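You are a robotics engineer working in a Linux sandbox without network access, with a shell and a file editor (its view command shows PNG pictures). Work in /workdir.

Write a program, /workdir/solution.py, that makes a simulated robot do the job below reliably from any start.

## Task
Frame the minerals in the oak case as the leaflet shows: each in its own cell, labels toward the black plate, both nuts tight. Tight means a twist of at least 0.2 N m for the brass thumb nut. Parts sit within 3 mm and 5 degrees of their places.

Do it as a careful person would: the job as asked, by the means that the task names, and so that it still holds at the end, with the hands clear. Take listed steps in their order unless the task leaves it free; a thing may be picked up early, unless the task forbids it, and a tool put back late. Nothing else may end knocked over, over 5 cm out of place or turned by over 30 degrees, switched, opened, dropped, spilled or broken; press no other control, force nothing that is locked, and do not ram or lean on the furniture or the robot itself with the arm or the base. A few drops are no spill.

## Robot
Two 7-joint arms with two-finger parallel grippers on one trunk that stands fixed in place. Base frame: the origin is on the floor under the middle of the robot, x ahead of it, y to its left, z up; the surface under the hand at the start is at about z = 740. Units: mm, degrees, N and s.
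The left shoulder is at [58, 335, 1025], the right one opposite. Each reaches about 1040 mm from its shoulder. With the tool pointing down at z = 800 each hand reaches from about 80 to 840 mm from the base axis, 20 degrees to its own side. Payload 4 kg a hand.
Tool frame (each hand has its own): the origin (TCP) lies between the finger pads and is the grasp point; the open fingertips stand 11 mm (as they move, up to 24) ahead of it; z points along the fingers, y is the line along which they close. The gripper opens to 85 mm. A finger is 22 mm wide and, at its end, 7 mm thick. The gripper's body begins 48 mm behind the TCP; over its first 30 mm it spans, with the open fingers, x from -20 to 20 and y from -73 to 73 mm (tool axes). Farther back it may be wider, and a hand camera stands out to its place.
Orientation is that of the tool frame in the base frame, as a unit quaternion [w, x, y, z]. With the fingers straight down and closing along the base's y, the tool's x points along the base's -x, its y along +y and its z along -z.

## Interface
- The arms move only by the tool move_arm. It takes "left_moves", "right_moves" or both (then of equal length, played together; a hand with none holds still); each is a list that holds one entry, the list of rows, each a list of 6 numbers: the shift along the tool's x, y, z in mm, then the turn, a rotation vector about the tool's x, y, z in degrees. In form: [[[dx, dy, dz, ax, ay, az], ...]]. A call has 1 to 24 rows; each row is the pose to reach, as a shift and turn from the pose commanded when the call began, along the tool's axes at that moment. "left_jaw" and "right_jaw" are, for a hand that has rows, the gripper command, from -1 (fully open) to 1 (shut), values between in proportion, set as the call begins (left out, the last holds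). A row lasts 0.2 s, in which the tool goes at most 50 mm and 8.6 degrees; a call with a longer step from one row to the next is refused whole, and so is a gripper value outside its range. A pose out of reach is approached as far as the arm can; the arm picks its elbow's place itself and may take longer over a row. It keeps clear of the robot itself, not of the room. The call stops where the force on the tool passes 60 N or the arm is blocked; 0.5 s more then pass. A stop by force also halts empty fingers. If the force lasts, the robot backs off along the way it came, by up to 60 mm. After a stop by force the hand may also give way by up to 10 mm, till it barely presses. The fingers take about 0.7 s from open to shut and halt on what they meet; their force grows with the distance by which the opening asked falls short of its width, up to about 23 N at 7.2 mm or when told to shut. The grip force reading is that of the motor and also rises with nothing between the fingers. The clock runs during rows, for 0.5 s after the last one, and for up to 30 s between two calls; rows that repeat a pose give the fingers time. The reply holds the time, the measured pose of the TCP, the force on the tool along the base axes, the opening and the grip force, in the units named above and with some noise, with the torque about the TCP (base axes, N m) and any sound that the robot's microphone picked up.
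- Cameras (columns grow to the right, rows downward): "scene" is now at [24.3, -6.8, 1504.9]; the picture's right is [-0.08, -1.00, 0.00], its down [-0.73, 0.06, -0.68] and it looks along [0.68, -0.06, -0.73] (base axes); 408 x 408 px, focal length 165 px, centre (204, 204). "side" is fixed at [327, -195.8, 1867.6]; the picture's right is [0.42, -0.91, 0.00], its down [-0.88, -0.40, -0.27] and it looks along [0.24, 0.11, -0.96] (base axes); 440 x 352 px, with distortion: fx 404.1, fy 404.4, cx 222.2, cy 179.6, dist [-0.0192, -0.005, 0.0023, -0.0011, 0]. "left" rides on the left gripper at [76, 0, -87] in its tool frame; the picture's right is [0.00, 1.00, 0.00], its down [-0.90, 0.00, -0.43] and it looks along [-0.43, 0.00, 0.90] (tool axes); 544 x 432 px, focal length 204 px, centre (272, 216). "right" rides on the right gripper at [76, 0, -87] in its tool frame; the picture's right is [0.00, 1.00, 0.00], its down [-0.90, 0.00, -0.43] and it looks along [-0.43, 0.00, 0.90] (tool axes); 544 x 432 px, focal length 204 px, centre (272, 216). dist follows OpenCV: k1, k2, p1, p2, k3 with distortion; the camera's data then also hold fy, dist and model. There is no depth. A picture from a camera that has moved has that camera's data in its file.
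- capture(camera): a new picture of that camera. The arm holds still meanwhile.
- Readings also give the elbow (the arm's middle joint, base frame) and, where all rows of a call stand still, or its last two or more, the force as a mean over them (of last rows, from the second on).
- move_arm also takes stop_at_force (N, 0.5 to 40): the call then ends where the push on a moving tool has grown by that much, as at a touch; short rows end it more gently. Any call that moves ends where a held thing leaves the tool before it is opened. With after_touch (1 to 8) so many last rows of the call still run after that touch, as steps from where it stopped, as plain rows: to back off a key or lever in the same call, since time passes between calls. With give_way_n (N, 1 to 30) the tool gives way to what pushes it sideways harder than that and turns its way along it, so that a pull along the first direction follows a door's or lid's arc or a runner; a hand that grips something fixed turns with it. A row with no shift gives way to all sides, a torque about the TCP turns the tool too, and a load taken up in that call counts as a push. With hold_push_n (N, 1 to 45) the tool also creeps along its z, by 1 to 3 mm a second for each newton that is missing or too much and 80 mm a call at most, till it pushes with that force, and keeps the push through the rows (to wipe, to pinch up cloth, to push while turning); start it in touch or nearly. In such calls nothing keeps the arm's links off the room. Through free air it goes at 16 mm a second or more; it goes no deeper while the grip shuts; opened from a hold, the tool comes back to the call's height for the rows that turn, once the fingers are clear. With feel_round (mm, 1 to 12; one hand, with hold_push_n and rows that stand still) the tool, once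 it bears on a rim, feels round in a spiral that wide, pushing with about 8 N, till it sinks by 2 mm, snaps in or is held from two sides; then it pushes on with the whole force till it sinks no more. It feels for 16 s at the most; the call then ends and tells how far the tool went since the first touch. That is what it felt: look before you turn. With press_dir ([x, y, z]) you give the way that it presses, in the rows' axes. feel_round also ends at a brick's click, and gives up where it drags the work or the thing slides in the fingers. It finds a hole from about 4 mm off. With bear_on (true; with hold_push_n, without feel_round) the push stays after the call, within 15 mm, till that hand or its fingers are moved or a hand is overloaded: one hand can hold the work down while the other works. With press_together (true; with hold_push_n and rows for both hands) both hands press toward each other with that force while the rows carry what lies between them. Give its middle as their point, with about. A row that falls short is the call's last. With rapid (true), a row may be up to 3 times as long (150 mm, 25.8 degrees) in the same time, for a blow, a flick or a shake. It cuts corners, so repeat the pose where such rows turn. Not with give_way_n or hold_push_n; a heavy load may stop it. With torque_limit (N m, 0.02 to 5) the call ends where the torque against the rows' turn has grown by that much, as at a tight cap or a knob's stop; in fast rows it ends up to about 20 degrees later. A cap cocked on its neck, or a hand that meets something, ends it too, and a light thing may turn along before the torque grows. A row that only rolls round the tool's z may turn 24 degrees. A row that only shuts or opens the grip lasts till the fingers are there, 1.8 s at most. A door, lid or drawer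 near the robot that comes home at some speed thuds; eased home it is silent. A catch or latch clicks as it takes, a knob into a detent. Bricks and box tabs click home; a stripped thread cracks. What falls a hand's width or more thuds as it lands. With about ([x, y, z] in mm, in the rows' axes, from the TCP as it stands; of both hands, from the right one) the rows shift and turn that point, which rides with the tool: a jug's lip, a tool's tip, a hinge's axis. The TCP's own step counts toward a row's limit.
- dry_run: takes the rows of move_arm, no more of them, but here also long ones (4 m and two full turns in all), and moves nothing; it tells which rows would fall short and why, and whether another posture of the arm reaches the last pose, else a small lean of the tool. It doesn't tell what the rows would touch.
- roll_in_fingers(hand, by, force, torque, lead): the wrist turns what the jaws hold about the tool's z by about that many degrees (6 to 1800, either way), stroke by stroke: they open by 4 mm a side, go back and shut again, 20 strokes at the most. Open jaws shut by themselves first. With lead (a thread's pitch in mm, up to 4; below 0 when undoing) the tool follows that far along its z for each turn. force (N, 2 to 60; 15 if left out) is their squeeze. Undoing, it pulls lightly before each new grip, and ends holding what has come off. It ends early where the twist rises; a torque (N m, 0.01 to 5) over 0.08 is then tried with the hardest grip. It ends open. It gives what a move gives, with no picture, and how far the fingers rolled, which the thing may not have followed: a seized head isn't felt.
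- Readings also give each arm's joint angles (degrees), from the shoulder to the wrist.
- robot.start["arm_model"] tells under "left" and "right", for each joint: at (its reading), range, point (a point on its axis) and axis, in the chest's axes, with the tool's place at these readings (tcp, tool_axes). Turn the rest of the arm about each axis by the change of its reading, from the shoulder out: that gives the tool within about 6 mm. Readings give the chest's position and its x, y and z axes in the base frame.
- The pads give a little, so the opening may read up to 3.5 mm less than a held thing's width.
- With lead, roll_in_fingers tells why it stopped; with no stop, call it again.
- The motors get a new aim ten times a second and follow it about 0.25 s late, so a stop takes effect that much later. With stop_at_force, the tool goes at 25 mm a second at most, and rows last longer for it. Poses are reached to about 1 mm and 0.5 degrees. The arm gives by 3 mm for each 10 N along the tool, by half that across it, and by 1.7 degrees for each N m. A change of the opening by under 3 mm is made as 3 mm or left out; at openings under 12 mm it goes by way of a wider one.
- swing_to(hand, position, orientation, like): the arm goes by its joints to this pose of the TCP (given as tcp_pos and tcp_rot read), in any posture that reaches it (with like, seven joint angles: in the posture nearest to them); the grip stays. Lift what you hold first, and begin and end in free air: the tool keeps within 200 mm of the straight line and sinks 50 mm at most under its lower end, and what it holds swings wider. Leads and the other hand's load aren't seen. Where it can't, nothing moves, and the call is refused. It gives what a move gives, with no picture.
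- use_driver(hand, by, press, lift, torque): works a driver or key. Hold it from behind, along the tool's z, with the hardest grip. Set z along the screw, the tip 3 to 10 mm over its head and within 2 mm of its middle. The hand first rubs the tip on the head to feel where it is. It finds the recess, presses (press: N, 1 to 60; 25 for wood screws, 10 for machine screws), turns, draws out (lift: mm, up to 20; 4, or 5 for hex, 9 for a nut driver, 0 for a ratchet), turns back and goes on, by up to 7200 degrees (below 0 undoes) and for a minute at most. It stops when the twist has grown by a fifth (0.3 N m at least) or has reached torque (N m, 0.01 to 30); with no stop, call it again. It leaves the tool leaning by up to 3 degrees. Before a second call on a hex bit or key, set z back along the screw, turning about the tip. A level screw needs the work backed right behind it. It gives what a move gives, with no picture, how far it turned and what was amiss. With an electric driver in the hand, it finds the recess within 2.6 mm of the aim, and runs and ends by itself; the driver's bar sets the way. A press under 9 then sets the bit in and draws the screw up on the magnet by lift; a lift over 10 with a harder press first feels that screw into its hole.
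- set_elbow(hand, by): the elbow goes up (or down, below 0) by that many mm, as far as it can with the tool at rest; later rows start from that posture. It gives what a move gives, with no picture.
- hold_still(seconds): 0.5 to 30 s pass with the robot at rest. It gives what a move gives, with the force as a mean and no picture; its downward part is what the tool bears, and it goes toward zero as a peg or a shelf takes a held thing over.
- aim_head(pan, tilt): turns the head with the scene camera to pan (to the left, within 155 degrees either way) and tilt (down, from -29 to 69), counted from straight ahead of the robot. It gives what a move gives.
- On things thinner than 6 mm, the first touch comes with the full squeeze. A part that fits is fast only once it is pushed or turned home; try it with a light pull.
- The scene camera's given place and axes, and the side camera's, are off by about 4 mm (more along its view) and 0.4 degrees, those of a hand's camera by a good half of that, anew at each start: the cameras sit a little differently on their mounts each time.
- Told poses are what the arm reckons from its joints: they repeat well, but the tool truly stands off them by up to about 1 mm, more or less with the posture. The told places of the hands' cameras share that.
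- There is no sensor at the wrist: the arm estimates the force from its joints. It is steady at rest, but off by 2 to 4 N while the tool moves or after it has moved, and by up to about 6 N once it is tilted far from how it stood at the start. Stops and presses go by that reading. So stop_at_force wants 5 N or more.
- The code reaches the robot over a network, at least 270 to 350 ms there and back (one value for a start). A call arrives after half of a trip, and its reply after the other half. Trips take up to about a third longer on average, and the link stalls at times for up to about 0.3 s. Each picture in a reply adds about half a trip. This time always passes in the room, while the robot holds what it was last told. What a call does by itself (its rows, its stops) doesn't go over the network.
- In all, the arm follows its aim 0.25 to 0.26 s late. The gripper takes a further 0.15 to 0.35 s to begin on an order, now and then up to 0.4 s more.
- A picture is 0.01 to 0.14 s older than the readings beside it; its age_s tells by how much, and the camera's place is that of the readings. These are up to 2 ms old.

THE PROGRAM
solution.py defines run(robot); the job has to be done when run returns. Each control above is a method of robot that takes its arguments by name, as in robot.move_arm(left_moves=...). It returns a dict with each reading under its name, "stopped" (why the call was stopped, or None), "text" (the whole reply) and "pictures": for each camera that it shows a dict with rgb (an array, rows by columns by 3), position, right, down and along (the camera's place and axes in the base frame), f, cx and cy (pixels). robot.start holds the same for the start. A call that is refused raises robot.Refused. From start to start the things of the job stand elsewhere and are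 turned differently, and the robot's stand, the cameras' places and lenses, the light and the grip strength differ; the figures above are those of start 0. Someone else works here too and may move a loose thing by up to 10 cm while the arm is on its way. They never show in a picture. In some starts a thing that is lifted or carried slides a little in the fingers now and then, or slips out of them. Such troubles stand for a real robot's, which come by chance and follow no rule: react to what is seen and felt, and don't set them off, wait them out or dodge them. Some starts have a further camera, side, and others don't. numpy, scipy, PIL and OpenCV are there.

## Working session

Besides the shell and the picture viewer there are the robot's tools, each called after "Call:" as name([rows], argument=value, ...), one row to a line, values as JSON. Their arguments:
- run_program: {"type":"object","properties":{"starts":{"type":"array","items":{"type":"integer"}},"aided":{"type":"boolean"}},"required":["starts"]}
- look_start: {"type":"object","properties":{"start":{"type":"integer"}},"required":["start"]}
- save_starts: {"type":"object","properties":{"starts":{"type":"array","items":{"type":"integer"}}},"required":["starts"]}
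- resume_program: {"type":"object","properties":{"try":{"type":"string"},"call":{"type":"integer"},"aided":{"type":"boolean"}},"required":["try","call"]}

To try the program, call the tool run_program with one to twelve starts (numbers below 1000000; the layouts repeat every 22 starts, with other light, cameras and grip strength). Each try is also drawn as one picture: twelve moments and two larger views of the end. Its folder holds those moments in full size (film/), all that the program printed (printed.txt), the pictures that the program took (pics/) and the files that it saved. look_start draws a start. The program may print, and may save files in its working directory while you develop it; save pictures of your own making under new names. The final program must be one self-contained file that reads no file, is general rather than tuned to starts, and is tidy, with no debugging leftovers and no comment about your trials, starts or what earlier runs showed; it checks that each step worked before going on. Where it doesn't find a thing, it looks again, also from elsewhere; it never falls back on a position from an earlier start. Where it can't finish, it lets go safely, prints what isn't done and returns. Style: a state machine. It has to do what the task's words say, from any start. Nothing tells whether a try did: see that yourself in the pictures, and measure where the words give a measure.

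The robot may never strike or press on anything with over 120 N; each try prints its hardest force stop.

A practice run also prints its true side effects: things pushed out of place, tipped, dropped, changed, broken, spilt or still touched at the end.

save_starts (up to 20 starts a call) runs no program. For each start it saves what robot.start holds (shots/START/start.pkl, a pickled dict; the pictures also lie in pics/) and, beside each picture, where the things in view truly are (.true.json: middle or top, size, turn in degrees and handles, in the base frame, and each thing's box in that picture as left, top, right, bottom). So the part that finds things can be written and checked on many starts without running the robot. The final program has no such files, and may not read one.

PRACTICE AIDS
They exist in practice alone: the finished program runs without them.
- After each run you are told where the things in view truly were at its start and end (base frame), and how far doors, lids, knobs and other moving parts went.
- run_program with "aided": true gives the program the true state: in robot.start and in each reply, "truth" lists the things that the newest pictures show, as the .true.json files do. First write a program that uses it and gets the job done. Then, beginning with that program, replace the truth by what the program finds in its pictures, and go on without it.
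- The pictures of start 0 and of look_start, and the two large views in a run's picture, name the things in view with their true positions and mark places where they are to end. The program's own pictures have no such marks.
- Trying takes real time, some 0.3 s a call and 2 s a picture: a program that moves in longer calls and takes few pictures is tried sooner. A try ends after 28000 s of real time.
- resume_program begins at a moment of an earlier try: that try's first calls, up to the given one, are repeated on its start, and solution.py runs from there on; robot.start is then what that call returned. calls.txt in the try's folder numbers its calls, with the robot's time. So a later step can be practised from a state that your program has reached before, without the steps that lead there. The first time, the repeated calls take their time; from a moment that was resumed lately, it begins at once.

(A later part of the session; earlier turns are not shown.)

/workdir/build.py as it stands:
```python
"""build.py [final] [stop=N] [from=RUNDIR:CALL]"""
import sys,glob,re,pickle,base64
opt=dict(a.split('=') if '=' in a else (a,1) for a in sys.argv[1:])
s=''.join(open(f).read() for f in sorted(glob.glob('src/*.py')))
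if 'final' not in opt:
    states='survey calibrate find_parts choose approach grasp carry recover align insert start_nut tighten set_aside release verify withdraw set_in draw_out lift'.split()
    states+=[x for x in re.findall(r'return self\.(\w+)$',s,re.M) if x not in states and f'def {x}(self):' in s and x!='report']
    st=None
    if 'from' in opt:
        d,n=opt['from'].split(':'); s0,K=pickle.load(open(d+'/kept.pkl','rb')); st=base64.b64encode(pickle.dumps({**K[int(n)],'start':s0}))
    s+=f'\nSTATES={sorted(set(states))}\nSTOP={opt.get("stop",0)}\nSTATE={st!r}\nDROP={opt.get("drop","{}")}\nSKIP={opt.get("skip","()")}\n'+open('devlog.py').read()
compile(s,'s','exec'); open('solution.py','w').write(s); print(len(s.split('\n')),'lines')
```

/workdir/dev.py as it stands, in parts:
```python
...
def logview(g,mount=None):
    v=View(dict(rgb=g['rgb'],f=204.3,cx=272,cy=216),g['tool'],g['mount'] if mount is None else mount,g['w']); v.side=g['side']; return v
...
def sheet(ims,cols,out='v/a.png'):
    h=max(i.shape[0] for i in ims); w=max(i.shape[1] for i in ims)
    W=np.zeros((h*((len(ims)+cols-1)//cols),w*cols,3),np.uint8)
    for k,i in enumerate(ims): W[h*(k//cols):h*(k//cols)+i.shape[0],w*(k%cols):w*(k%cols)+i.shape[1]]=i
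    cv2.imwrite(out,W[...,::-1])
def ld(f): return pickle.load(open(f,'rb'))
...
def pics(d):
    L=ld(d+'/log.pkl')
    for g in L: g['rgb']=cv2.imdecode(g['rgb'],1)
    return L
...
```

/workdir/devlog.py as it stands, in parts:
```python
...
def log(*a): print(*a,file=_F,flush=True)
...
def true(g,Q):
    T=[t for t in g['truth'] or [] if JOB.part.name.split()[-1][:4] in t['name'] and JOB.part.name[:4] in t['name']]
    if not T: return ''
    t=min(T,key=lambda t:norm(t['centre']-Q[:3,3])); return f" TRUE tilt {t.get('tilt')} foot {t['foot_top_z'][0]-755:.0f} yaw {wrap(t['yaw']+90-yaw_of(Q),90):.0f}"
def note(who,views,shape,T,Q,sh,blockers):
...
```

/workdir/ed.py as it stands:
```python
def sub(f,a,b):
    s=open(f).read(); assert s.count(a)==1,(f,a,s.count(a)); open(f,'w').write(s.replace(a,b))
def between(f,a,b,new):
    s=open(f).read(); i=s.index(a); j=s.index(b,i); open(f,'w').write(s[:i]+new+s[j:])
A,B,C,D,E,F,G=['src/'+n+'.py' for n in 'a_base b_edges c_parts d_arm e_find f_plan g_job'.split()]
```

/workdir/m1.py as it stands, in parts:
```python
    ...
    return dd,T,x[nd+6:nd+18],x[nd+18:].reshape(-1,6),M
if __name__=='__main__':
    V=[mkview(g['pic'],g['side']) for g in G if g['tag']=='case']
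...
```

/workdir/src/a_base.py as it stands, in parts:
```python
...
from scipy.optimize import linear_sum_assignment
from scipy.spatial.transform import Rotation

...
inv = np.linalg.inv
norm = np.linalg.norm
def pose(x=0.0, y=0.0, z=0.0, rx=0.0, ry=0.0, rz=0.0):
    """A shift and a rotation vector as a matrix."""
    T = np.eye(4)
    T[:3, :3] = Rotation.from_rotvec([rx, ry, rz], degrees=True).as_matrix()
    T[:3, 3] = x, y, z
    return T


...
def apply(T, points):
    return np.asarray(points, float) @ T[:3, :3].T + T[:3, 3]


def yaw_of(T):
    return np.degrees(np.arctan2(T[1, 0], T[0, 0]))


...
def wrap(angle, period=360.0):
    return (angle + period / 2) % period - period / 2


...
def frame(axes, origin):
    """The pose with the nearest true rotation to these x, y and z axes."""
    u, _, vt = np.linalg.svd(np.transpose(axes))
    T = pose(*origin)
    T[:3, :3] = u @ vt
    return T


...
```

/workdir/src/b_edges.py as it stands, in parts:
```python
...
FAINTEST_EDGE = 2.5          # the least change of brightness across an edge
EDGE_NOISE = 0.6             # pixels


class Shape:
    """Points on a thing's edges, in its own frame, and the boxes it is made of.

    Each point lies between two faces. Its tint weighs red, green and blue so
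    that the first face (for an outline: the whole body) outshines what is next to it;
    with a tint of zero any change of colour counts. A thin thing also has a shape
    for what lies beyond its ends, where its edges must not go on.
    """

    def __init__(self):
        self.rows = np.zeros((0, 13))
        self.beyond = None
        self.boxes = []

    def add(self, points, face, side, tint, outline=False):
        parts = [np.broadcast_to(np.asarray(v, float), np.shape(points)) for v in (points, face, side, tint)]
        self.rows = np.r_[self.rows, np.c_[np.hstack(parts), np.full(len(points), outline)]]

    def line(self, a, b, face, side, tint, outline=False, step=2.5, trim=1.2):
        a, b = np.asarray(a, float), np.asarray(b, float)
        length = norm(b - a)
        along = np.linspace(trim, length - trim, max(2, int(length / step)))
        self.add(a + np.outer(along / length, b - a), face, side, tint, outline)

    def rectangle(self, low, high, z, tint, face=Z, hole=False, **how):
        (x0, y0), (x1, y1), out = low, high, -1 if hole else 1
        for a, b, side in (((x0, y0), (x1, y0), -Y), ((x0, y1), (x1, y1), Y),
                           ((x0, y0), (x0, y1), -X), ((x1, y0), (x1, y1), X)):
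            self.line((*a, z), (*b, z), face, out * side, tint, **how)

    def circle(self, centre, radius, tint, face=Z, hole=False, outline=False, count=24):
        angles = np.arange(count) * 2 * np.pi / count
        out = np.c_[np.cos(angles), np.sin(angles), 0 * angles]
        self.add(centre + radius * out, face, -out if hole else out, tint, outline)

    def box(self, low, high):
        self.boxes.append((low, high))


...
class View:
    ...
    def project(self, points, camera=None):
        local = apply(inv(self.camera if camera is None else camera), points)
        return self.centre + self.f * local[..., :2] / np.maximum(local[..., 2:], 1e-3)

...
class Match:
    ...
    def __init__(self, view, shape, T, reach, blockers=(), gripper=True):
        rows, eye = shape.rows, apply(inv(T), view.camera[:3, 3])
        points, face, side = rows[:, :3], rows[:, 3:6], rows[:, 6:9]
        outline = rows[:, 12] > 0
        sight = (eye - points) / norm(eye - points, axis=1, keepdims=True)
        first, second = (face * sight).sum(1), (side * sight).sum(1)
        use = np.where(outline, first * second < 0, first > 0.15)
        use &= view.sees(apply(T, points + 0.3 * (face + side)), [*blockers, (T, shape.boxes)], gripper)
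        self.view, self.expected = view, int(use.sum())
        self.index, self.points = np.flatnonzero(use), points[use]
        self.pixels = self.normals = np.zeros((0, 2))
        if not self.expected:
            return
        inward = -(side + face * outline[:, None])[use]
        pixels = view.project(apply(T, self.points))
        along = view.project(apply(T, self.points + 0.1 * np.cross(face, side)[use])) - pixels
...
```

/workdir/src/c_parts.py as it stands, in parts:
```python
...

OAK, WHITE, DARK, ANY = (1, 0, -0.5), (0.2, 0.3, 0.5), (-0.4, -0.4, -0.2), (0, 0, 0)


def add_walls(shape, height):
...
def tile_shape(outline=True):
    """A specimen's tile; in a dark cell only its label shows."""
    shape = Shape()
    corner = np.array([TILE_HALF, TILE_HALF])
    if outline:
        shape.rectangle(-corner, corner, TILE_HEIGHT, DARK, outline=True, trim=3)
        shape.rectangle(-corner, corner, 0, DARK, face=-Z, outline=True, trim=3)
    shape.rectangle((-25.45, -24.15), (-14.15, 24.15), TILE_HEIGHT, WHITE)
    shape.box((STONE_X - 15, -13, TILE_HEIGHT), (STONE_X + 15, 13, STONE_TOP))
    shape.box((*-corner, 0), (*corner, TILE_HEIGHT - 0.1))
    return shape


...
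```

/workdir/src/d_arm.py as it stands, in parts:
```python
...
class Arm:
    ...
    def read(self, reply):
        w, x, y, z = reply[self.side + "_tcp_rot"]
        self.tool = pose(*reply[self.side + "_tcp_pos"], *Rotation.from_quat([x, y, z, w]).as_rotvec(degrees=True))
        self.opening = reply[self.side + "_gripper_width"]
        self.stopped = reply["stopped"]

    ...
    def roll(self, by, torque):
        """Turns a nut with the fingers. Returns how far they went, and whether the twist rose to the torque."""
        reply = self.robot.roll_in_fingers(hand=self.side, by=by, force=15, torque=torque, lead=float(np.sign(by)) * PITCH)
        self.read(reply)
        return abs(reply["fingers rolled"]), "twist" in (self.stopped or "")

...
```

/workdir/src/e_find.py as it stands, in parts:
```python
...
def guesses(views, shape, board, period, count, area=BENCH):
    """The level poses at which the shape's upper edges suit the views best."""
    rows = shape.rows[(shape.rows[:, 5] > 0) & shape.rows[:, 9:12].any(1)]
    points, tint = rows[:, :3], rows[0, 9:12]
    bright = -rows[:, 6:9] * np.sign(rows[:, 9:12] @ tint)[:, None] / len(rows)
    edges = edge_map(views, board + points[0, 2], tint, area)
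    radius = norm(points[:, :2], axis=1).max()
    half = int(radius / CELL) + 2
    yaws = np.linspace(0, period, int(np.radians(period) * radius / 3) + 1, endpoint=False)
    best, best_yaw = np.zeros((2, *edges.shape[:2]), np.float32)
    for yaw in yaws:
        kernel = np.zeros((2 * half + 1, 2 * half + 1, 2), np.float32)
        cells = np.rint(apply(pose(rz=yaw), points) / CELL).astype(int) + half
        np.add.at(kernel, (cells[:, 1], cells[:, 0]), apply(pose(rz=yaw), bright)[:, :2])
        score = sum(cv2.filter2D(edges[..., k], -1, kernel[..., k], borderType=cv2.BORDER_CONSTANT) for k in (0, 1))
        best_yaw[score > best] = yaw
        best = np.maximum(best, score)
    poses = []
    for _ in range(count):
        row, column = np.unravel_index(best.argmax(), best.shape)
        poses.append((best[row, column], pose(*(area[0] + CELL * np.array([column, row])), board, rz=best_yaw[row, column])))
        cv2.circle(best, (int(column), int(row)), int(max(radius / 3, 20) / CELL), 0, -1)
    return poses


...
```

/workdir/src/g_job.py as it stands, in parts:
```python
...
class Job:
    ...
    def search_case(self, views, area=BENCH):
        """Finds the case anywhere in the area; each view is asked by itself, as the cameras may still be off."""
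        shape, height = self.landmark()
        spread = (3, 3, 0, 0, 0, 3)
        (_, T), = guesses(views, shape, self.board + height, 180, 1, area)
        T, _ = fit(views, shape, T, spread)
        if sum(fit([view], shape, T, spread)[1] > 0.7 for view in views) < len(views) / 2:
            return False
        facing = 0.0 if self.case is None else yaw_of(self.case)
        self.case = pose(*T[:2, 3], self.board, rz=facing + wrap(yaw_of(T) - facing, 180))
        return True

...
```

View /workdir/v/a.png

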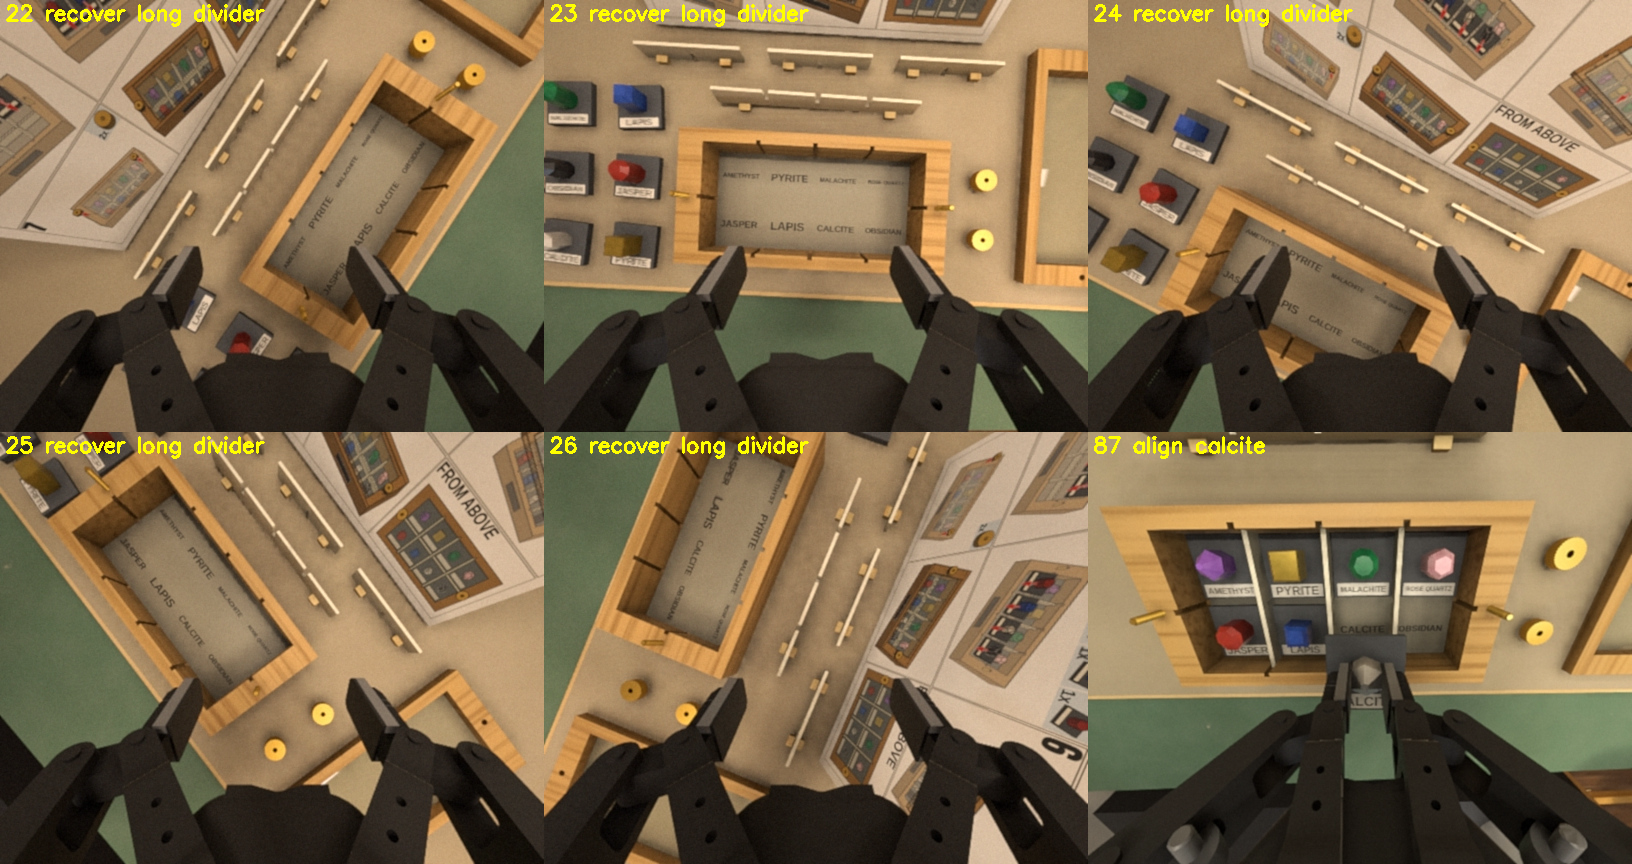

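```bash
cd /workdir && python build.py 'drop={**{i:(-1,.95) for i in range(4)},**{i:(.05,.98) for i in range(4,12)},12:(-1,1),13:(-1,-.5),14:(0,1)}'
```

```text
1431 lines
```

Call:
run_program(starts=[3,4,7,9], aided=true)

```text
start 3: the program ran to its end; ended at 738 s after 364 calls; force stops 0; side effects: none; picture: runs/034_start3/film.png
truly, at the start (base frame, mm): oak specimen case middle [560.0, -52.0, 784.0], turned -86.0 degrees; long divider middle [685.0, -42.0, 760.0], turned -86.0 degrees; short divider middle [727.0, 122.0, 760.0], turned -86.0 degrees; short divider middle [740.0, -38.0, 760.0], turned -86.0 degrees; short divider middle [752.0, -197.0, 760.0], turned -86.0 degrees; amethyst specimen middle [552.0, 350.0, 767.0], turned -83.0 degrees; pyrite specimen middle [478.0, 168.0, 766.0], turned -90.0 degrees; malachite specimen middle [647.0, 269.0, 766.0], turned -84.0 degrees; rose quartz specimen middle [465.0, 343.0, 767.0], turned -81.0 degrees; jasper specimen middle [566.0, 175.0, 766.0], turned -88.0 degrees; lapis specimen middle [654.0, 181.0, 766.0], turned -82.0 degrees; calcite specimen middle [471.0, 256.0, 767.0], turned -91.0 degrees; obsidian specimen middle [559.0, 262.0, 767.0], turned -85.0 degrees; glazed oak front middle [647.0, -391.0, 756.0], turned 4.0 degrees; brass thumb nut middle [542.0, -269.0, 756.0], turned -86.0 degrees; brass thumb nut middle [617.0, -263.0, 756.0], turned -86.0 degrees
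truly, at the end (base frame, mm): oak specimen case middle [560.0, -52.0, 784.0], turned -86.0 degrees; long divider middle [628.0, -46.0, 806.0], turned -85.0 degrees; short divider middle [652.0, 63.0, 755.0], turned -71.0 degrees; short divider middle [771.0, -36.0, 757.0], turned -86.0 degrees; short divider middle [752.0, -197.0, 760.0], turned -86.0 degrees; amethyst specimen middle [550.0, 13.0, 768.0], turned 16.0 degrees; pyrite specimen middle [586.0, 16.0, 785.0], turned -72.0 degrees; malachite specimen middle [619.0, 163.0, 766.0], turned -77.0 degrees; rose quartz specimen middle [497.0, 216.0, 772.0], turned -96.0 degrees; jasper specimen middle [512.0, 19.0, 786.0], turned -159.0 degrees; lapis specimen middle [586.0, 42.0, 808.0], turned -126.0 degrees; calcite specimen middle [471.0, 265.0, 767.0], turned -90.0 degrees; obsidian specimen middle [559.0, 262.0, 767.0], turned -85.0 degrees; glazed oak front middle [647.0, -391.0, 756.0], turned 4.0 degrees; brass thumb nut middle [542.0, -269.0, 756.0], turned -86.0 degrees; brass thumb nut middle [617.0, -263.0, 756.0], turned -86.0 degrees
The long divider slipped out of the fingers.
The short divider slipped out of the fingers.
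The short divider slipped out of the fingers.
The short divider slipped out of the fingers.
The amethyst slipped out of the fingers.
The pyrite slipped out of the fingers.
The malachite slipped out of the fingers.
The rose quartz slipped out of the fingers.
The jasper slipped out of the fingers.
The lapis slipped out of the fingers.
Stopped: the calcite won't go in
Not done: calcite, obsidian, glazed front, thumb nut, thumb nut
calls 364, pictures 112, 968 s real, tries [1, 1, 1, 1, 1, 1, 1, 1, 1, 1, 9, 0, 0, 0, 0] surveys 1

start 4: the program ran to its end; ended at 1004 s after 451 calls; force stops 0; side effects: none; picture: runs/034_start4/film.png
truly, at the start (base frame, mm): oak specimen case middle [546.0, -133.0, 784.0], turned -91.0 degrees; long divider middle [671.0, -135.0, 760.0], turned -91.0 degrees; short divider middle [729.0, 24.0, 760.0], turned -91.0 degrees; short divider middle [726.0, -136.0, 760.0], turned -91.0 degrees; short divider middle [723.0, -296.0, 760.0], turned -91.0 degrees; amethyst specimen middle [576.0, 267.0, 767.0], turned -88.0 degrees; pyrite specimen middle [485.0, 93.0, 766.0], turned -95.0 degrees; malachite specimen middle [662.0, 178.0, 766.0], turned -89.0 degrees; rose quartz specimen middle [488.0, 269.0, 767.0], turned -86.0 degrees; jasper specimen middle [573.0, 91.0, 766.0], turned -93.0 degrees; lapis specimen middle [661.0, 90.0, 766.0], turned -87.0 degrees; calcite specimen middle [486.0, 181.0, 767.0], turned -96.0 degrees; obsidian specimen middle [574.0, 179.0, 767.0], turned -90.0 degrees; glazed oak front middle [600.0, -479.0, 756.0], turned -1.0 degrees; brass thumb nut middle [507.0, -348.0, 756.0], turned -91.0 degrees; brass thumb nut middle [582.0, -349.0, 756.0], turned -91.0 degrees
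truly, at the end (base frame, mm): oak specimen case middle [545.0, -133.0, 784.0], turned -91.0 degrees; long divider middle [650.0, -135.0, 754.0], turned -91.0 degrees; short divider middle [564.0, -181.0, 781.0], turned -1.0 degrees; short divider middle [726.0, -137.0, 760.0], turned -91.0 degrees; short divider middle [544.0, -195.0, 766.0], turned 179.0 degrees; amethyst specimen middle [587.0, -15.0, 813.0], turned -92.0 degrees; pyrite specimen middle [552.0, -118.0, 772.0], turned -8.0 degrees; malachite specimen middle [700.0, 27.0, 766.0], turned -43.0 degrees; rose quartz specimen middle [571.0, -78.0, 787.0], turned -110.0 degrees; jasper specimen middle [523.0, -47.0, 772.0], turned -109.0 degrees; lapis specimen middle [500.0, -107.0, 816.0], turned -107.0 degrees; calcite specimen middle [496.0, -9.0, 813.0], turned -106.0 degrees; obsidian specimen middle [559.0, 65.0, 767.0], turned -83.0 degrees; glazed oak front middle [602.0, -475.0, 756.0], turned -1.0 degrees; brass thumb nut middle [506.0, -348.0, 756.0], turned -92.0 degrees; brass thumb nut middle [565.0, -301.0, 761.0], turned 11.0 degrees
The long divider slipped out of the fingers.
The short divider slipped out of the fingers.
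The short divider slipped out of the fingers.
The amethyst slipped out of the fingers.
The pyrite slipped out of the fingers.
The malachite slipped out of the fingers.
The rose quartz slipped out of the fingers.
The jasper slipped out of the fingers.
The lapis slipped out of the fingers.
The calcite slipped out of the fingers.
The obsidian slipped out of the fingers.
The glazed front slipped out of the fingers.
The thumb nut slipped out of the fingers.
The thumb nut slipped out of the fingers.
The case is filled and closed, and both nuts are tight.
calls 451, pictures 141, 1298 s real, tries [1, 1, 1, 1, 1, 1, 1, 1, 1, 1, 1, 1, 1, 1, 1] surveys 2

start 7: the program ran to its end; ended at 1060 s after 468 calls; force stops 0; side effects: none; picture: runs/034_start7/film.png
truly, at the start (base frame, mm): oak specimen case middle [556.0, -62.0, 784.0], turned -86.0 degrees; long divider middle [681.0, -53.0, 760.0], turned -86.0 degrees; short divider middle [724.0, 110.0, 760.0], turned -86.0 degrees; short divider middle [736.0, -49.0, 760.0], turned -86.0 degrees; short divider middle [748.0, -209.0, 760.0], turned -86.0 degrees; amethyst specimen middle [550.0, 339.0, 767.0], turned -83.0 degrees; pyrite specimen middle [475.0, 158.0, 766.0], turned -90.0 degrees; malachite specimen middle [644.0, 258.0, 766.0], turned -84.0 degrees; rose quartz specimen middle [462.0, 333.0, 767.0], turned -81.0 degrees; jasper specimen middle [563.0, 164.0, 766.0], turned -88.0 degrees; lapis specimen middle [651.0, 170.0, 766.0], turned -82.0 degrees; calcite specimen middle [469.0, 245.0, 767.0], turned -91.0 degrees; obsidian specimen middle [557.0, 252.0, 767.0], turned -85.0 degrees; glazed oak front middle [641.0, -402.0, 756.0], turned 4.0 degrees; brass thumb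 nut middle [537.0, -279.0, 756.0], turned -86.0 degrees; brass thumb nut middle [612.0, -274.0, 756.0], turned -86.0 degrees
truly, at the end (base frame, mm): oak specimen case middle [556.0, -62.0, 784.0], turned -86.0 degrees; long divider middle [681.0, -53.0, 760.0], turned -86.0 degrees; short divider middle [692.0, 79.0, 760.0], turned -69.0 degrees; short divider middle [715.0, -51.0, 755.0], turned -81.0 degrees; short divider middle [772.0, -207.0, 751.0], turned -85.0 degrees; amethyst specimen middle [547.0, 323.0, 764.0], turned 122.0 degrees; pyrite specimen middle [527.0, -29.0, 775.0], turned 2.0 degrees; malachite specimen middle [633.0, 156.0, 766.0], turned -82.0 degrees; rose quartz specimen middle [553.0, 141.0, 765.0], turned 91.0 degrees; jasper specimen middle [561.0, 107.0, 780.0], turned -89.0 degrees; lapis specimen middle [640.0, 88.0, 768.0], turned 137.0 degrees; calcite specimen middle [536.0, -89.0, 787.0], turned -113.0 degrees; obsidian specimen middle [539.0, 22.0, 773.0], turned -101.0 degrees; glazed oak front middle [648.0, -304.0, 766.0], turned 20.0 degrees; brass thumb nut middle [537.0, -279.0, 756.0], turned -86.0 degrees; brass thumb nut middle [613.0, -275.0, 758.0], turned -87.0 degrees
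The long divider slipped out of the fingers.
The short divider slipped out of the fingers.
The short divider slipped out of the fingers.
The short divider slipped out of the fingers.
The amethyst slipped out of the fingers.
The pyrite slipped out of the fingers.
The malachite slipped out of the fingers.
The rose quartz slipped out of the fingers.
The jasper slipped out of the fingers.
The lapis slipped out of the fingers.
The calcite slipped out of the fingers.
The obsidian slipped out of the fingers.
The glazed front slipped out of the fingers.
Stopped: can't find the case
Not done: thumb nut, thumb nut
calls 468, pictures 156, 1325 s real, tries [1, 1, 1, 1, 1, 1, 1, 1, 1, 1, 1, 1, 1, 3, 0] surveys 5

start 9: the program ran to its end; ended at 971 s after 446 calls; force stops 0; side effects: none; picture: runs/034_start9/film.png
truly, at the start (base frame, mm): oak specimen case middle [606.0, -47.0, 784.0], turned -92.0 degrees; long divider middle [731.0, -51.0, 760.0], turned -92.0 degrees; short divider middle [790.0, 107.0, 760.0], turned -92.0 degrees; short divider middle [786.0, -53.0, 760.0], turned -92.0 degrees; short divider middle [781.0, -213.0, 760.0], turned -92.0 degrees; amethyst specimen middle [641.0, 353.0, 767.0], turned -89.0 degrees; pyrite specimen middle [547.0, 179.0, 766.0], turned -96.0 degrees; malachite specimen middle [726.0, 262.0, 766.0], turned -90.0 degrees; rose quartz specimen middle [553.0, 355.0, 767.0], turned -87.0 degrees; jasper specimen middle [635.0, 177.0, 766.0], turned -94.0 degrees; lapis specimen middle [723.0, 174.0, 766.0], turned -88.0 degrees; calcite specimen middle [550.0, 267.0, 767.0], turned -97.0 degrees; obsidian specimen middle [638.0, 265.0, 767.0], turned -91.0 degrees; glazed oak front middle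 [655.0, -394.0, 756.0], turned -2.0 degrees; brass thumb nut middle [564.0, -261.0, 756.0], turned -92.0 degrees; brass thumb nut middle [639.0, -264.0, 756.0], turned -92.0 degrees
truly, at the end (base frame, mm): oak specimen case middle [605.0, -47.0, 784.0], turned -92.0 degrees; long divider middle [701.0, -50.0, 754.0], turned -87.0 degrees; short divider middle [709.0, 31.0, 751.0], turned -78.0 degrees; short divider middle [786.0, -53.0, 760.0], turned -92.0 degrees; short divider middle [781.0, -213.0, 760.0], turned -92.0 degrees; amethyst specimen middle [592.0, 315.0, 767.0], turned -125.0 degrees; pyrite specimen middle [581.0, 27.0, 773.0], turned 96.0 degrees; malachite specimen middle [668.0, 179.0, 764.0], turned -94.0 degrees; rose quartz specimen middle [615.0, -40.0, 773.0], turned -88.0 degrees; jasper specimen middle [610.0, 166.0, 765.0], turned 56.0 degrees; lapis specimen middle [616.0, 20.0, 776.0], turned 61.0 degrees; calcite specimen middle [543.0, 167.0, 767.0], turned -87.0 degrees; obsidian specimen middle [579.0, -121.0, 773.0], turned -91.0 degrees; glazed oak front middle [655.0, -390.0, 756.0], turned -1.0 degrees; brass thumb nut middle [564.0, -261.0, 756.0], turned -95.0 degrees; brass thumb nut middle [630.0, -230.0, 756.0], turned -157.0 degrees
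The long divider slipped out of the fingers.
The short divider slipped out of the fingers.
The short divider slipped out of the fingers.
The short divider slipped out of the fingers.
The amethyst slipped out of the fingers.
The pyrite slipped out of the fingers.
The malachite slipped out of the fingers.
The rose quartz slipped out of the fingers.
The jasper slipped out of the fingers.
The lapis slipped out of the fingers.
The calcite slipped out of the fingers.
The obsidian slipped out of the fingers.
The glazed front slipped out of the fingers.
The thumb nut slipped out of the fingers.
The thumb nut slipped out of the fingers.
The case is filled and closed, and both nuts are tight.
calls 446, pictures 141, 1267 s real, tries [1, 1, 1, 1, 1, 1, 1, 1, 1, 1, 1, 1, 1, 1, 1] surveys 2
```

```bash
cd /workdir && cat > mkdrops.py <<'E'
exec(open('dev.py').read())
import sys
D=[]
for r in sorted(sum((glob.glob(f'runs/{a}*') for a in sys.argv[1:]),[])):
    L=ld(r+'/log.pkl'); i=0
    while i<len(L):
        if L[i]['tag'].startswith('recover'):
            name=L[i]['tag'][8:]; G=L[i:i+5]
            T=[]
            for g in G:
                for t in g['truth']:
                    if not any(u['name']==t['name'] and norm(np.subtract(u['centre'],t['centre']))<3 for u in T): T.append(t)
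            tl=G[2]['tool']; d=tl[:3,0]*(1,1,0); spot=tl[:3,3]+40*d/norm(d)
            t=min([t for t in T if name[:4] in t['name'] and name.split()[-1][:4] in t['name']],key=lambda t:norm(t['centre']-spot))
            D.append(dict(run=r,i=i,name=name,t=t,all=T,spot=spot[:2]))
            print(len(D)-1,r[5:],i,name,'off',(t['centre'][:2]-spot[:2]).round(),'tilt',t.get('tilt'),'z',np.subtract(t['foot_top_z'],749))
            i+=5
        else: i+=1
pickle.dump(D,open('drops.pkl','wb'))
E
python mkdrops.py 033 034; cat > sd.py <<'E'
exec(open('dev.py').read())
import sys,functools
D=ld('drops.pkl'); P=functools.cache(pics)
def crop(d,k,half=55,s=2):
    v=logview(P(d['run'])[d['i']+k]); c=v.project(np.array([d['t']['centre']]))[0]
    M=np.array([[s,0,-s*(c[0]-half)],[0,s,-s*(c[1]-half)]]); return cv2.warpAffine(v.rgb,M,(2*half*s,)*2,flags=cv2.INTER_CUBIC).clip(0,255).astype(np.uint8)
if __name__=='__main__':
    ims=[]
    for j,d in enumerate(D):
        if (sys.argv[1] in d['t']['name']):
            im=crop(d,2,*([55,2] if sys.argv[1]!='div' else [110,1])); cv2.putText(im,f"{j} {d['name'][:5]} {d['t'].get('tilt')}",(3,15),0,.55,(0,255,255),2); ims.append(im)
    sheet(ims,7 if sys.argv[1]!='div' else 6,f'v/{sys.argv[2]}.png')
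E
python sd.py specimen a; python sd.py div b
```

```text
0 033_start1 22 long divider off [-0.  0.] tilt 9 z [ 0. 30.]
1 034_start3 22 long divider off [42.  5.] tilt 0 z [46. 68.]
2 034_start3 29 short divider off [-0.  0.] tilt 0 z [ 0. 22.]
3 034_start3 36 short divider off [31.  4.] tilt 125 z [ 0. 16.]
4 034_start3 43 short divider off [3. 3.] tilt 111 z [ 0. 12.]
5 034_start3 51 amethyst off [-43. -21.] tilt 133 z [-14.  52.]
6 034_start3 59 pyrite off [ 5. 14.] tilt 42 z [ 5. 67.]
7 034_start3 67 malachite off [-2. 36.] tilt 42 z [-1. 62.]
8 034_start3 75 rose quartz off [-12.  13.] tilt 44 z [-1. 63.]
9 034_start3 83 jasper off [-10. -20.] tilt 67 z [ 5. 70.]
10 034_start3 91 lapis off [45. 45.] tilt 73 z [ 17. 101.]
11 034_start4 22 long divider off [-21.   0.] tilt 109 z [ 0. 11.]
12 034_start4 36 short divider off [ 24. -10.] tilt 89 z [ 6. 61.]
13 034_start4 51 short divider off [-0. -0.] tilt 0 z [ 0. 22.]
14 034_start4 59 amethyst off [ 4. 34.] tilt 0 z [46. 83.]
15 034_start4 67 pyrite off [-27. -15.] tilt 127 z [-10.  55.]
16 034_start4 75 malachite off [96. 77.] tilt 125 z [-15.  50.]
17 034_start4 83 rose quartz off [15.  9.] tilt 63 z [ 5. 70.]
18 034_start4 91 jasper off [ 5. -6.] tilt 0 z [ 6. 41.]
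19 034_start4 99 lapis off [-17.  -4.] tilt 9 z [46. 89.]
20 034_start4 107 calcite off [-8. 32.] tilt 0 z [46. 83.]
21 034_start4 115 obsidian off [ 7. 27.] tilt 0 z [ 0. 36.]
22 034_start4 122 glazed front off [1. 5.] tilt 0 z [ 0. 14.]
23 034_start4 129 thumb nut off [-2.  0.] tilt 0 z [ 0. 15.]
24 034_start4 136 thumb nut off [ 21. -32.] tilt 90 z [-4. 29.]
25 034_start7 22 long divider off [-1.  0.] tilt 0 z [ 0. 22.]
26 034_start7 29 short divider off [28.  4.] tilt 115 z [ 0. 13.]
27 034_start7 36 short divider off [-22.  -2.] tilt 105 z [ 0. 13.]
28 034_start7 43 short divider off [20. 11.] tilt 0 z [ 0. 22.]
29 034_start7 51 amethyst off [-12.  77.] tilt 128 z [-18.  48.]
30 034_start7 59 pyrite off [-41. -21.] tilt 118 z [-6. 58.]
31 034_start7 67 malachite off [-29.  40.] tilt 103 z [-6. 55.]
32 034_start7 75 rose quartz off [ 8. 67.] tilt 118 z [-13.  52.]
33 034_start7 83 jasper off [30. 32.] tilt 53 z [-1. 64.]
34 034_start7 91 lapis off [36. -2.] tilt 121 z [-14.  51.]
35 034_start7 99 calcite off [8. 8.] tilt 54 z [ 5. 71.]
36 034_start7 107 obsidian off [-3. 35.] tilt 0 z [ 6. 42.]
37 034_start7 114 glazed front off [ 25. -53.] tilt 19 z [ 16. 112.]
38 034_start9 22 long divider off [40. -0.] tilt 0 z [46. 68.]
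39 034_start9 29 short divider off [1. 0.] tilt 0 z [ 0. 22.]
40 034_start9 36 short divider off [6. 7.] tilt 90 z [0. 4.]
41 034_start9 51 short divider off [1. 1.] tilt 0 z [ 0. 22.]
42 034_start9 59 amethyst off [-41.  53.] tilt 9 z [ 0. 48.]
43 034_start9 67 pyrite off [-27.  43.] tilt 31 z [ 45. 103.]
44 034_start9 75 malachite off [ -6. 106.] tilt 115 z [-11.  53.]
45 034_start9 83 rose quartz off [-5. 31.] tilt 0 z [ 6. 42.]
46 034_start9 91 jasper off [ 22. 118.] tilt 128 z [-17.  48.]
47 034_start9 99 lapis off [23. 19.] tilt 126 z [-10.  63.]
48 034_start9 107 calcite off [-16.  48.] tilt 0 z [ 0. 37.]
49 034_start9 115 obsidian off [ 8. 19.] tilt 0 z [ 6. 42.]
50 034_start9 122 glazed front off [-0.  5.] tilt 0 z [ 0. 14.]
51 034_start9 129 thumb nut off [0. 0.] tilt 0 z [ 0. 15.]
52 034_start9 136 thumb nut off [ 29. -46.] tilt 0 z [ 0. 15.]
```

View /workdir/v/a.png

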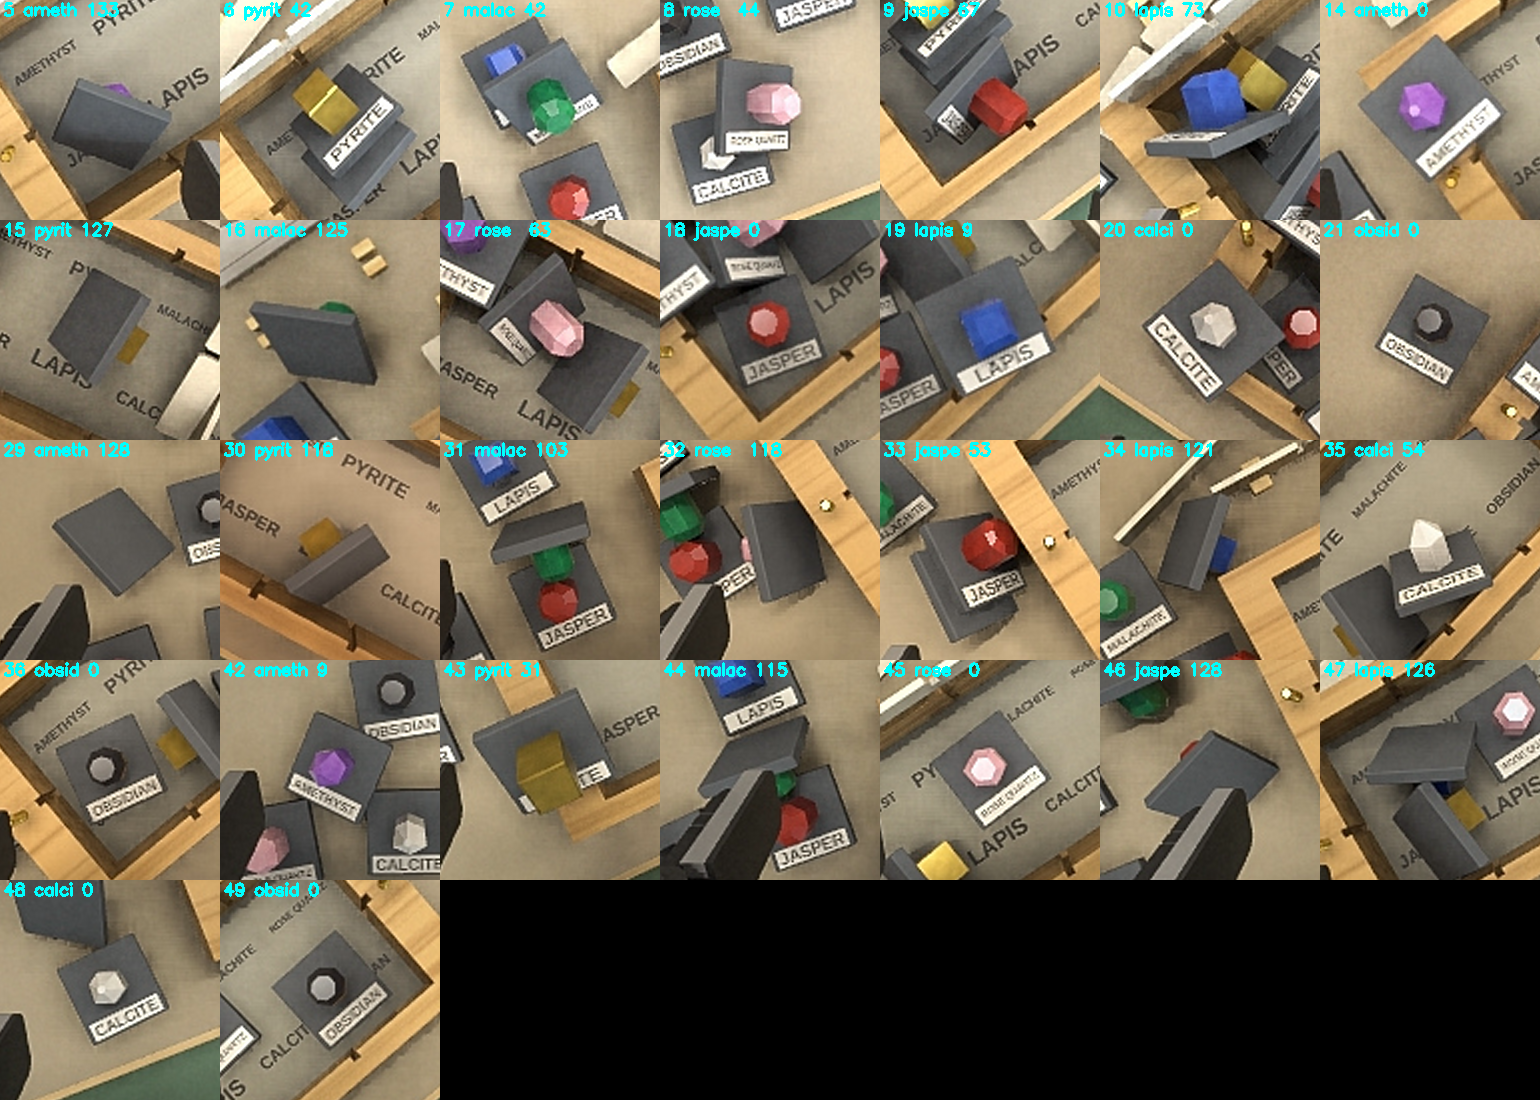

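View /workdir/v/b.png

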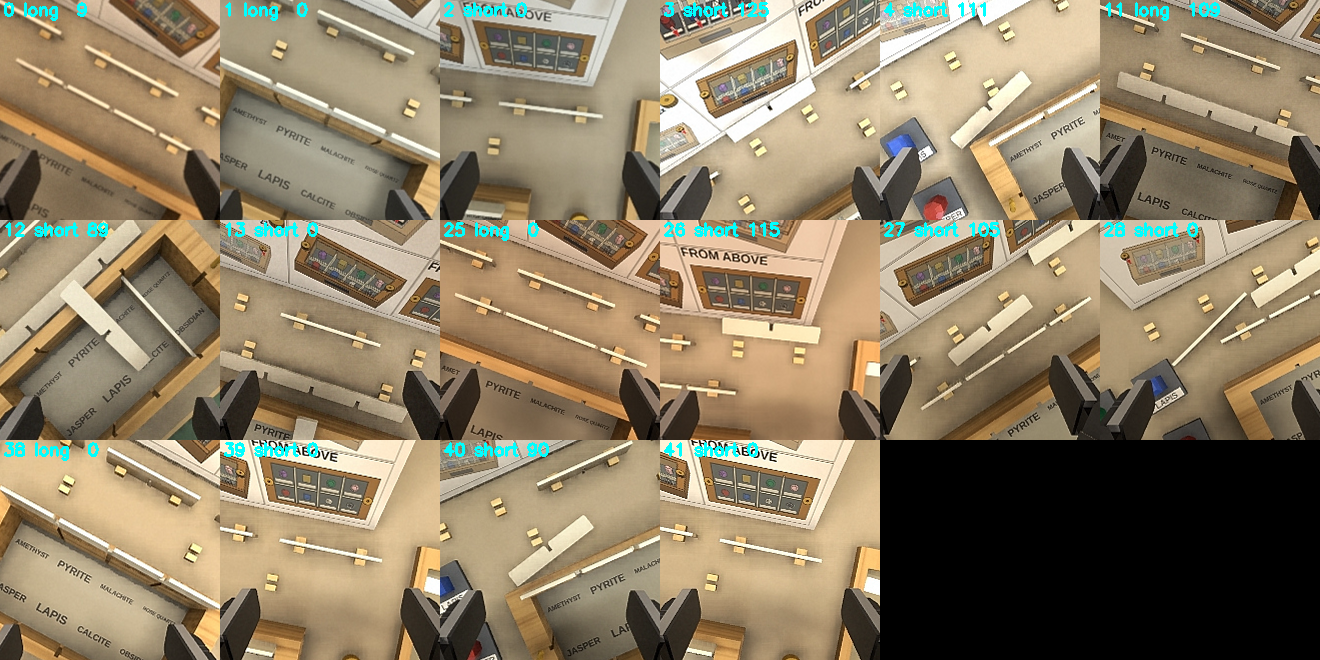

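```bash
cd /workdir && cp -r src old/src_034 && cat > /tmp/e.py <<'E'
from ed import *
sub(B,'''    """Points on a thing's edges, in its own frame, and the boxes it is made of.

    Each point lies between two faces. Its tint weighs red, green and blue so
    that the first face (for an outline: the whole body) outshines what is next to it;
    with a tint of zero any change of colour counts. A thin thing also has a shape
    for what lies beyond its ends, where its edges must not go on.
    """

    def __init__(self):
        self.rows = np.zeros((0, 13))
        self.beyond = None
        self.boxes = []

    def add(self, points, face, side, tint, outline=False):
        parts = [np.broadcast_to(np.asarray(v, float), np.shape(points)) for v in (points, face, side, tint)]
        self.rows = np.r_[self.rows, np.c_[np.hstack(parts), np.full(len(points), outline)]]

    def line(self, a, b, face, side, tint, outline=False, step=2.5, trim=1.2):
        a, b = np.asarray(a, float), np.asarray(b, float)
        length = norm(b - a)
        along = np.linspace(trim, length - trim, max(2, int(length / step)))
        self.add(a + np.outer(along / length, b - a), face, side, tint, outline)
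''','''    """Points on a thing's edges, in its own frame, its long straight edges and the boxes it is made of.

    Each point lies between two faces. Its tint weighs red, green and blue so
    that the first face (for an outline: the whole body) outshines what is next to it;
    with a tint of zero any change of colour counts. A thin thing also has a shape
    for what lies beyond its ends, where its edges must not go on.
    """

    def __init__(self):
        self.rows = np.zeros((0, 13))
        self.beyond = None
        self.lines, self.boxes = [], []

    def add(self, points, face, side, tint, shows=FACE):
        parts = [np.broadcast_to(np.asarray(v, float), np.shape(points)) for v in (points, face, side, tint)]
        self.rows = np.r_[self.rows, np.c_[np.hstack(parts), np.full(len(points), shows)]]

    def line(self, a, b, face, side, tint, shows=FACE, step=2.5, trim=1.2):
        a, b = np.asarray(a, float), np.asarray(b, float)
        length = norm(b - a)
        along = np.linspace(trim, length - trim, max(2, int(length / step)))
        self.add(a + np.outer(along / length, b - a), face, side, tint, shows)
        if length > 40:
            self.lines += [(a, b), (b, a)]
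''')
sub(B,'''    def circle(self, centre, radius, tint, face=Z, hole=False, outline=False, count=24):
        angles = np.arange(count) * 2 * np.pi / count
        out = np.c_[np.cos(angles), np.sin(angles), 0 * angles]
        self.add(centre + radius * out, face, -out if hole else out, tint, outline)

    def box(self, low, high):
        self.boxes.append((low, high))
''','''    def circle(self, centre, radius, tint, face=Z, hole=False, shows=FACE, count=24):
        angles = np.arange(count) * 2 * np.pi / count
        out = np.c_[np.cos(angles), np.sin(angles), 0 * angles]
        self.add(centre + radius * out, face, -out if hole else out, tint, shows)

    def prism(self, corners, face, thickness):
        """Both faces of a plate; the corners go round the given one against the clock."""
        for a, b in zip(np.array(corners, float), np.roll(corners, -1, 0)):
            side = unit(np.cross(b - a, face))
            self.line(a, b, face, side, ANY, EITHER)
            self.line(a - thickness * face, b - thickness * face, -face, side, ANY, EITHER)

    def box(self, low, high):
        self.boxes.append((low, high))

    def corners(self):
        return np.array([corner for box in self.boxes for corner in itertools.product(*np.transpose(box))])


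def facing(rows, eyes):
    """Which edge points of a shape are turned toward each of the eyes, given in its frame."""
    points, shows = rows[:, :3], rows[:, 12]
    first, second = (eyes @ normals.T - (points * normals).sum(1) for normals in (rows[:, 3:6], rows[:, 6:9]))
    least = 0.15 * cdist(eyes, points)
    return np.where(shows == OUTLINE, first * second < 0, (first > least) | (shows == EITHER) & (second > least))
''')
sub(B,'''EDGE_NOISE = 0.6             # pixels
''','''EDGE_NOISE = 0.6             # pixels
FACE, OUTLINE, EITHER = range(3)          # an edge shows with its first face, with just one of its faces, or with either
OAK, WHITE, DARK, ANY = (1, 0, -0.5), (0.2, 0.3, 0.5), (-0.4, -0.4, -0.2), (0, 0, 0)
''')
sub(C,'''
OAK, WHITE, DARK, ANY = (1, 0, -0.5), (0.2, 0.3, 0.5), (-0.4, -0.4, -0.2), (0, 0, 0)
''','')
sub(B,'''        rows, eye = shape.rows, apply(inv(T), view.camera[:3, 3])
        points, face, side = rows[:, :3], rows[:, 3:6], rows[:, 6:9]
        outline = rows[:, 12] > 0
        sight = (eye - points) / norm(eye - points, axis=1, keepdims=True)
        first, second = (face * sight).sum(1), (side * sight).sum(1)
        use = np.where(outline, first * second < 0, first > 0.15)
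''','''        rows = shape.rows
        points, face, side, outline = rows[:, :3], rows[:, 3:6], rows[:, 6:9], rows[:, 12] == OUTLINE
        use, = facing(rows, apply(inv(T), [view.camera[:3, 3]]))
''')
sub(A,'from scipy.spatial.transform','from scipy.spatial.distance import cdist\nfrom scipy.spatial.transform')
sub(A,'''def yaw_of(T):''','''def unit(vectors):
    return vectors / (norm(vectors, axis=-1, keepdims=True) + 1e-12)


def yaw_of(T):''')
sub(C,"DARK, outline=True, trim=3)\n        shape.rectangle(-corner, corner, 0, DARK, face=-Z, outline=True, trim=3)","DARK, shows=OUTLINE, trim=3)\n        shape.rectangle(-corner, corner, 0, DARK, face=-Z, shows=OUTLINE, trim=3)")
sub(G,"facing = 0.0 if self.case is None else yaw_of(self.case)\n        self.case = pose(*T[:2, 3], self.board, rz=facing + wrap(yaw_of(T) - facing, 180))","before = 0.0 if self.case is None else yaw_of(self.case)\n        self.case = pose(*T[:2, 3], self.board, rz=before + wrap(yaw_of(T) - before, 180))")
E
PYTHONPATH=. python /tmp/e.py; cat > /tmp/t.py <<'E'
from sd import *
ims=[crop(D[j],k,25,6) for j in (24,23,52) for k in range(5)]
sheet(ims,5)
ims=[crop(D[j],k,75,2) for j in (4,12,40,16) for k in range(5)]
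sheet(ims,5,'v/b.png')
E
PYTHONPATH=. python /tmp/t.py
```

```text
Traceback (most recent call last):
  File "/tmp/t.py", line 1, in <module>
    from sd import *
  File "/workdir/sd.py", line 1, in <module>
    exec(open('dev.py').read())
    ~~~~^^^^^^^^^^^^^^^^^^^^^^^
  File "<string>", line 4, in <module>
  File "a_base.py", line 6, in <module>
    M=np.array([[s,0,-s*(c[0]-half)],[0,s,-s*(c[1]-half)]]); return cv2.warpAffine(v.rgb,M,(2*half*s,)*2,flags=cv2.INTER_CUBIC).clip(0,255).astype(np.uint8)
    ^^^^^^
ModuleNotFoundError: No module named 'cv2'
```

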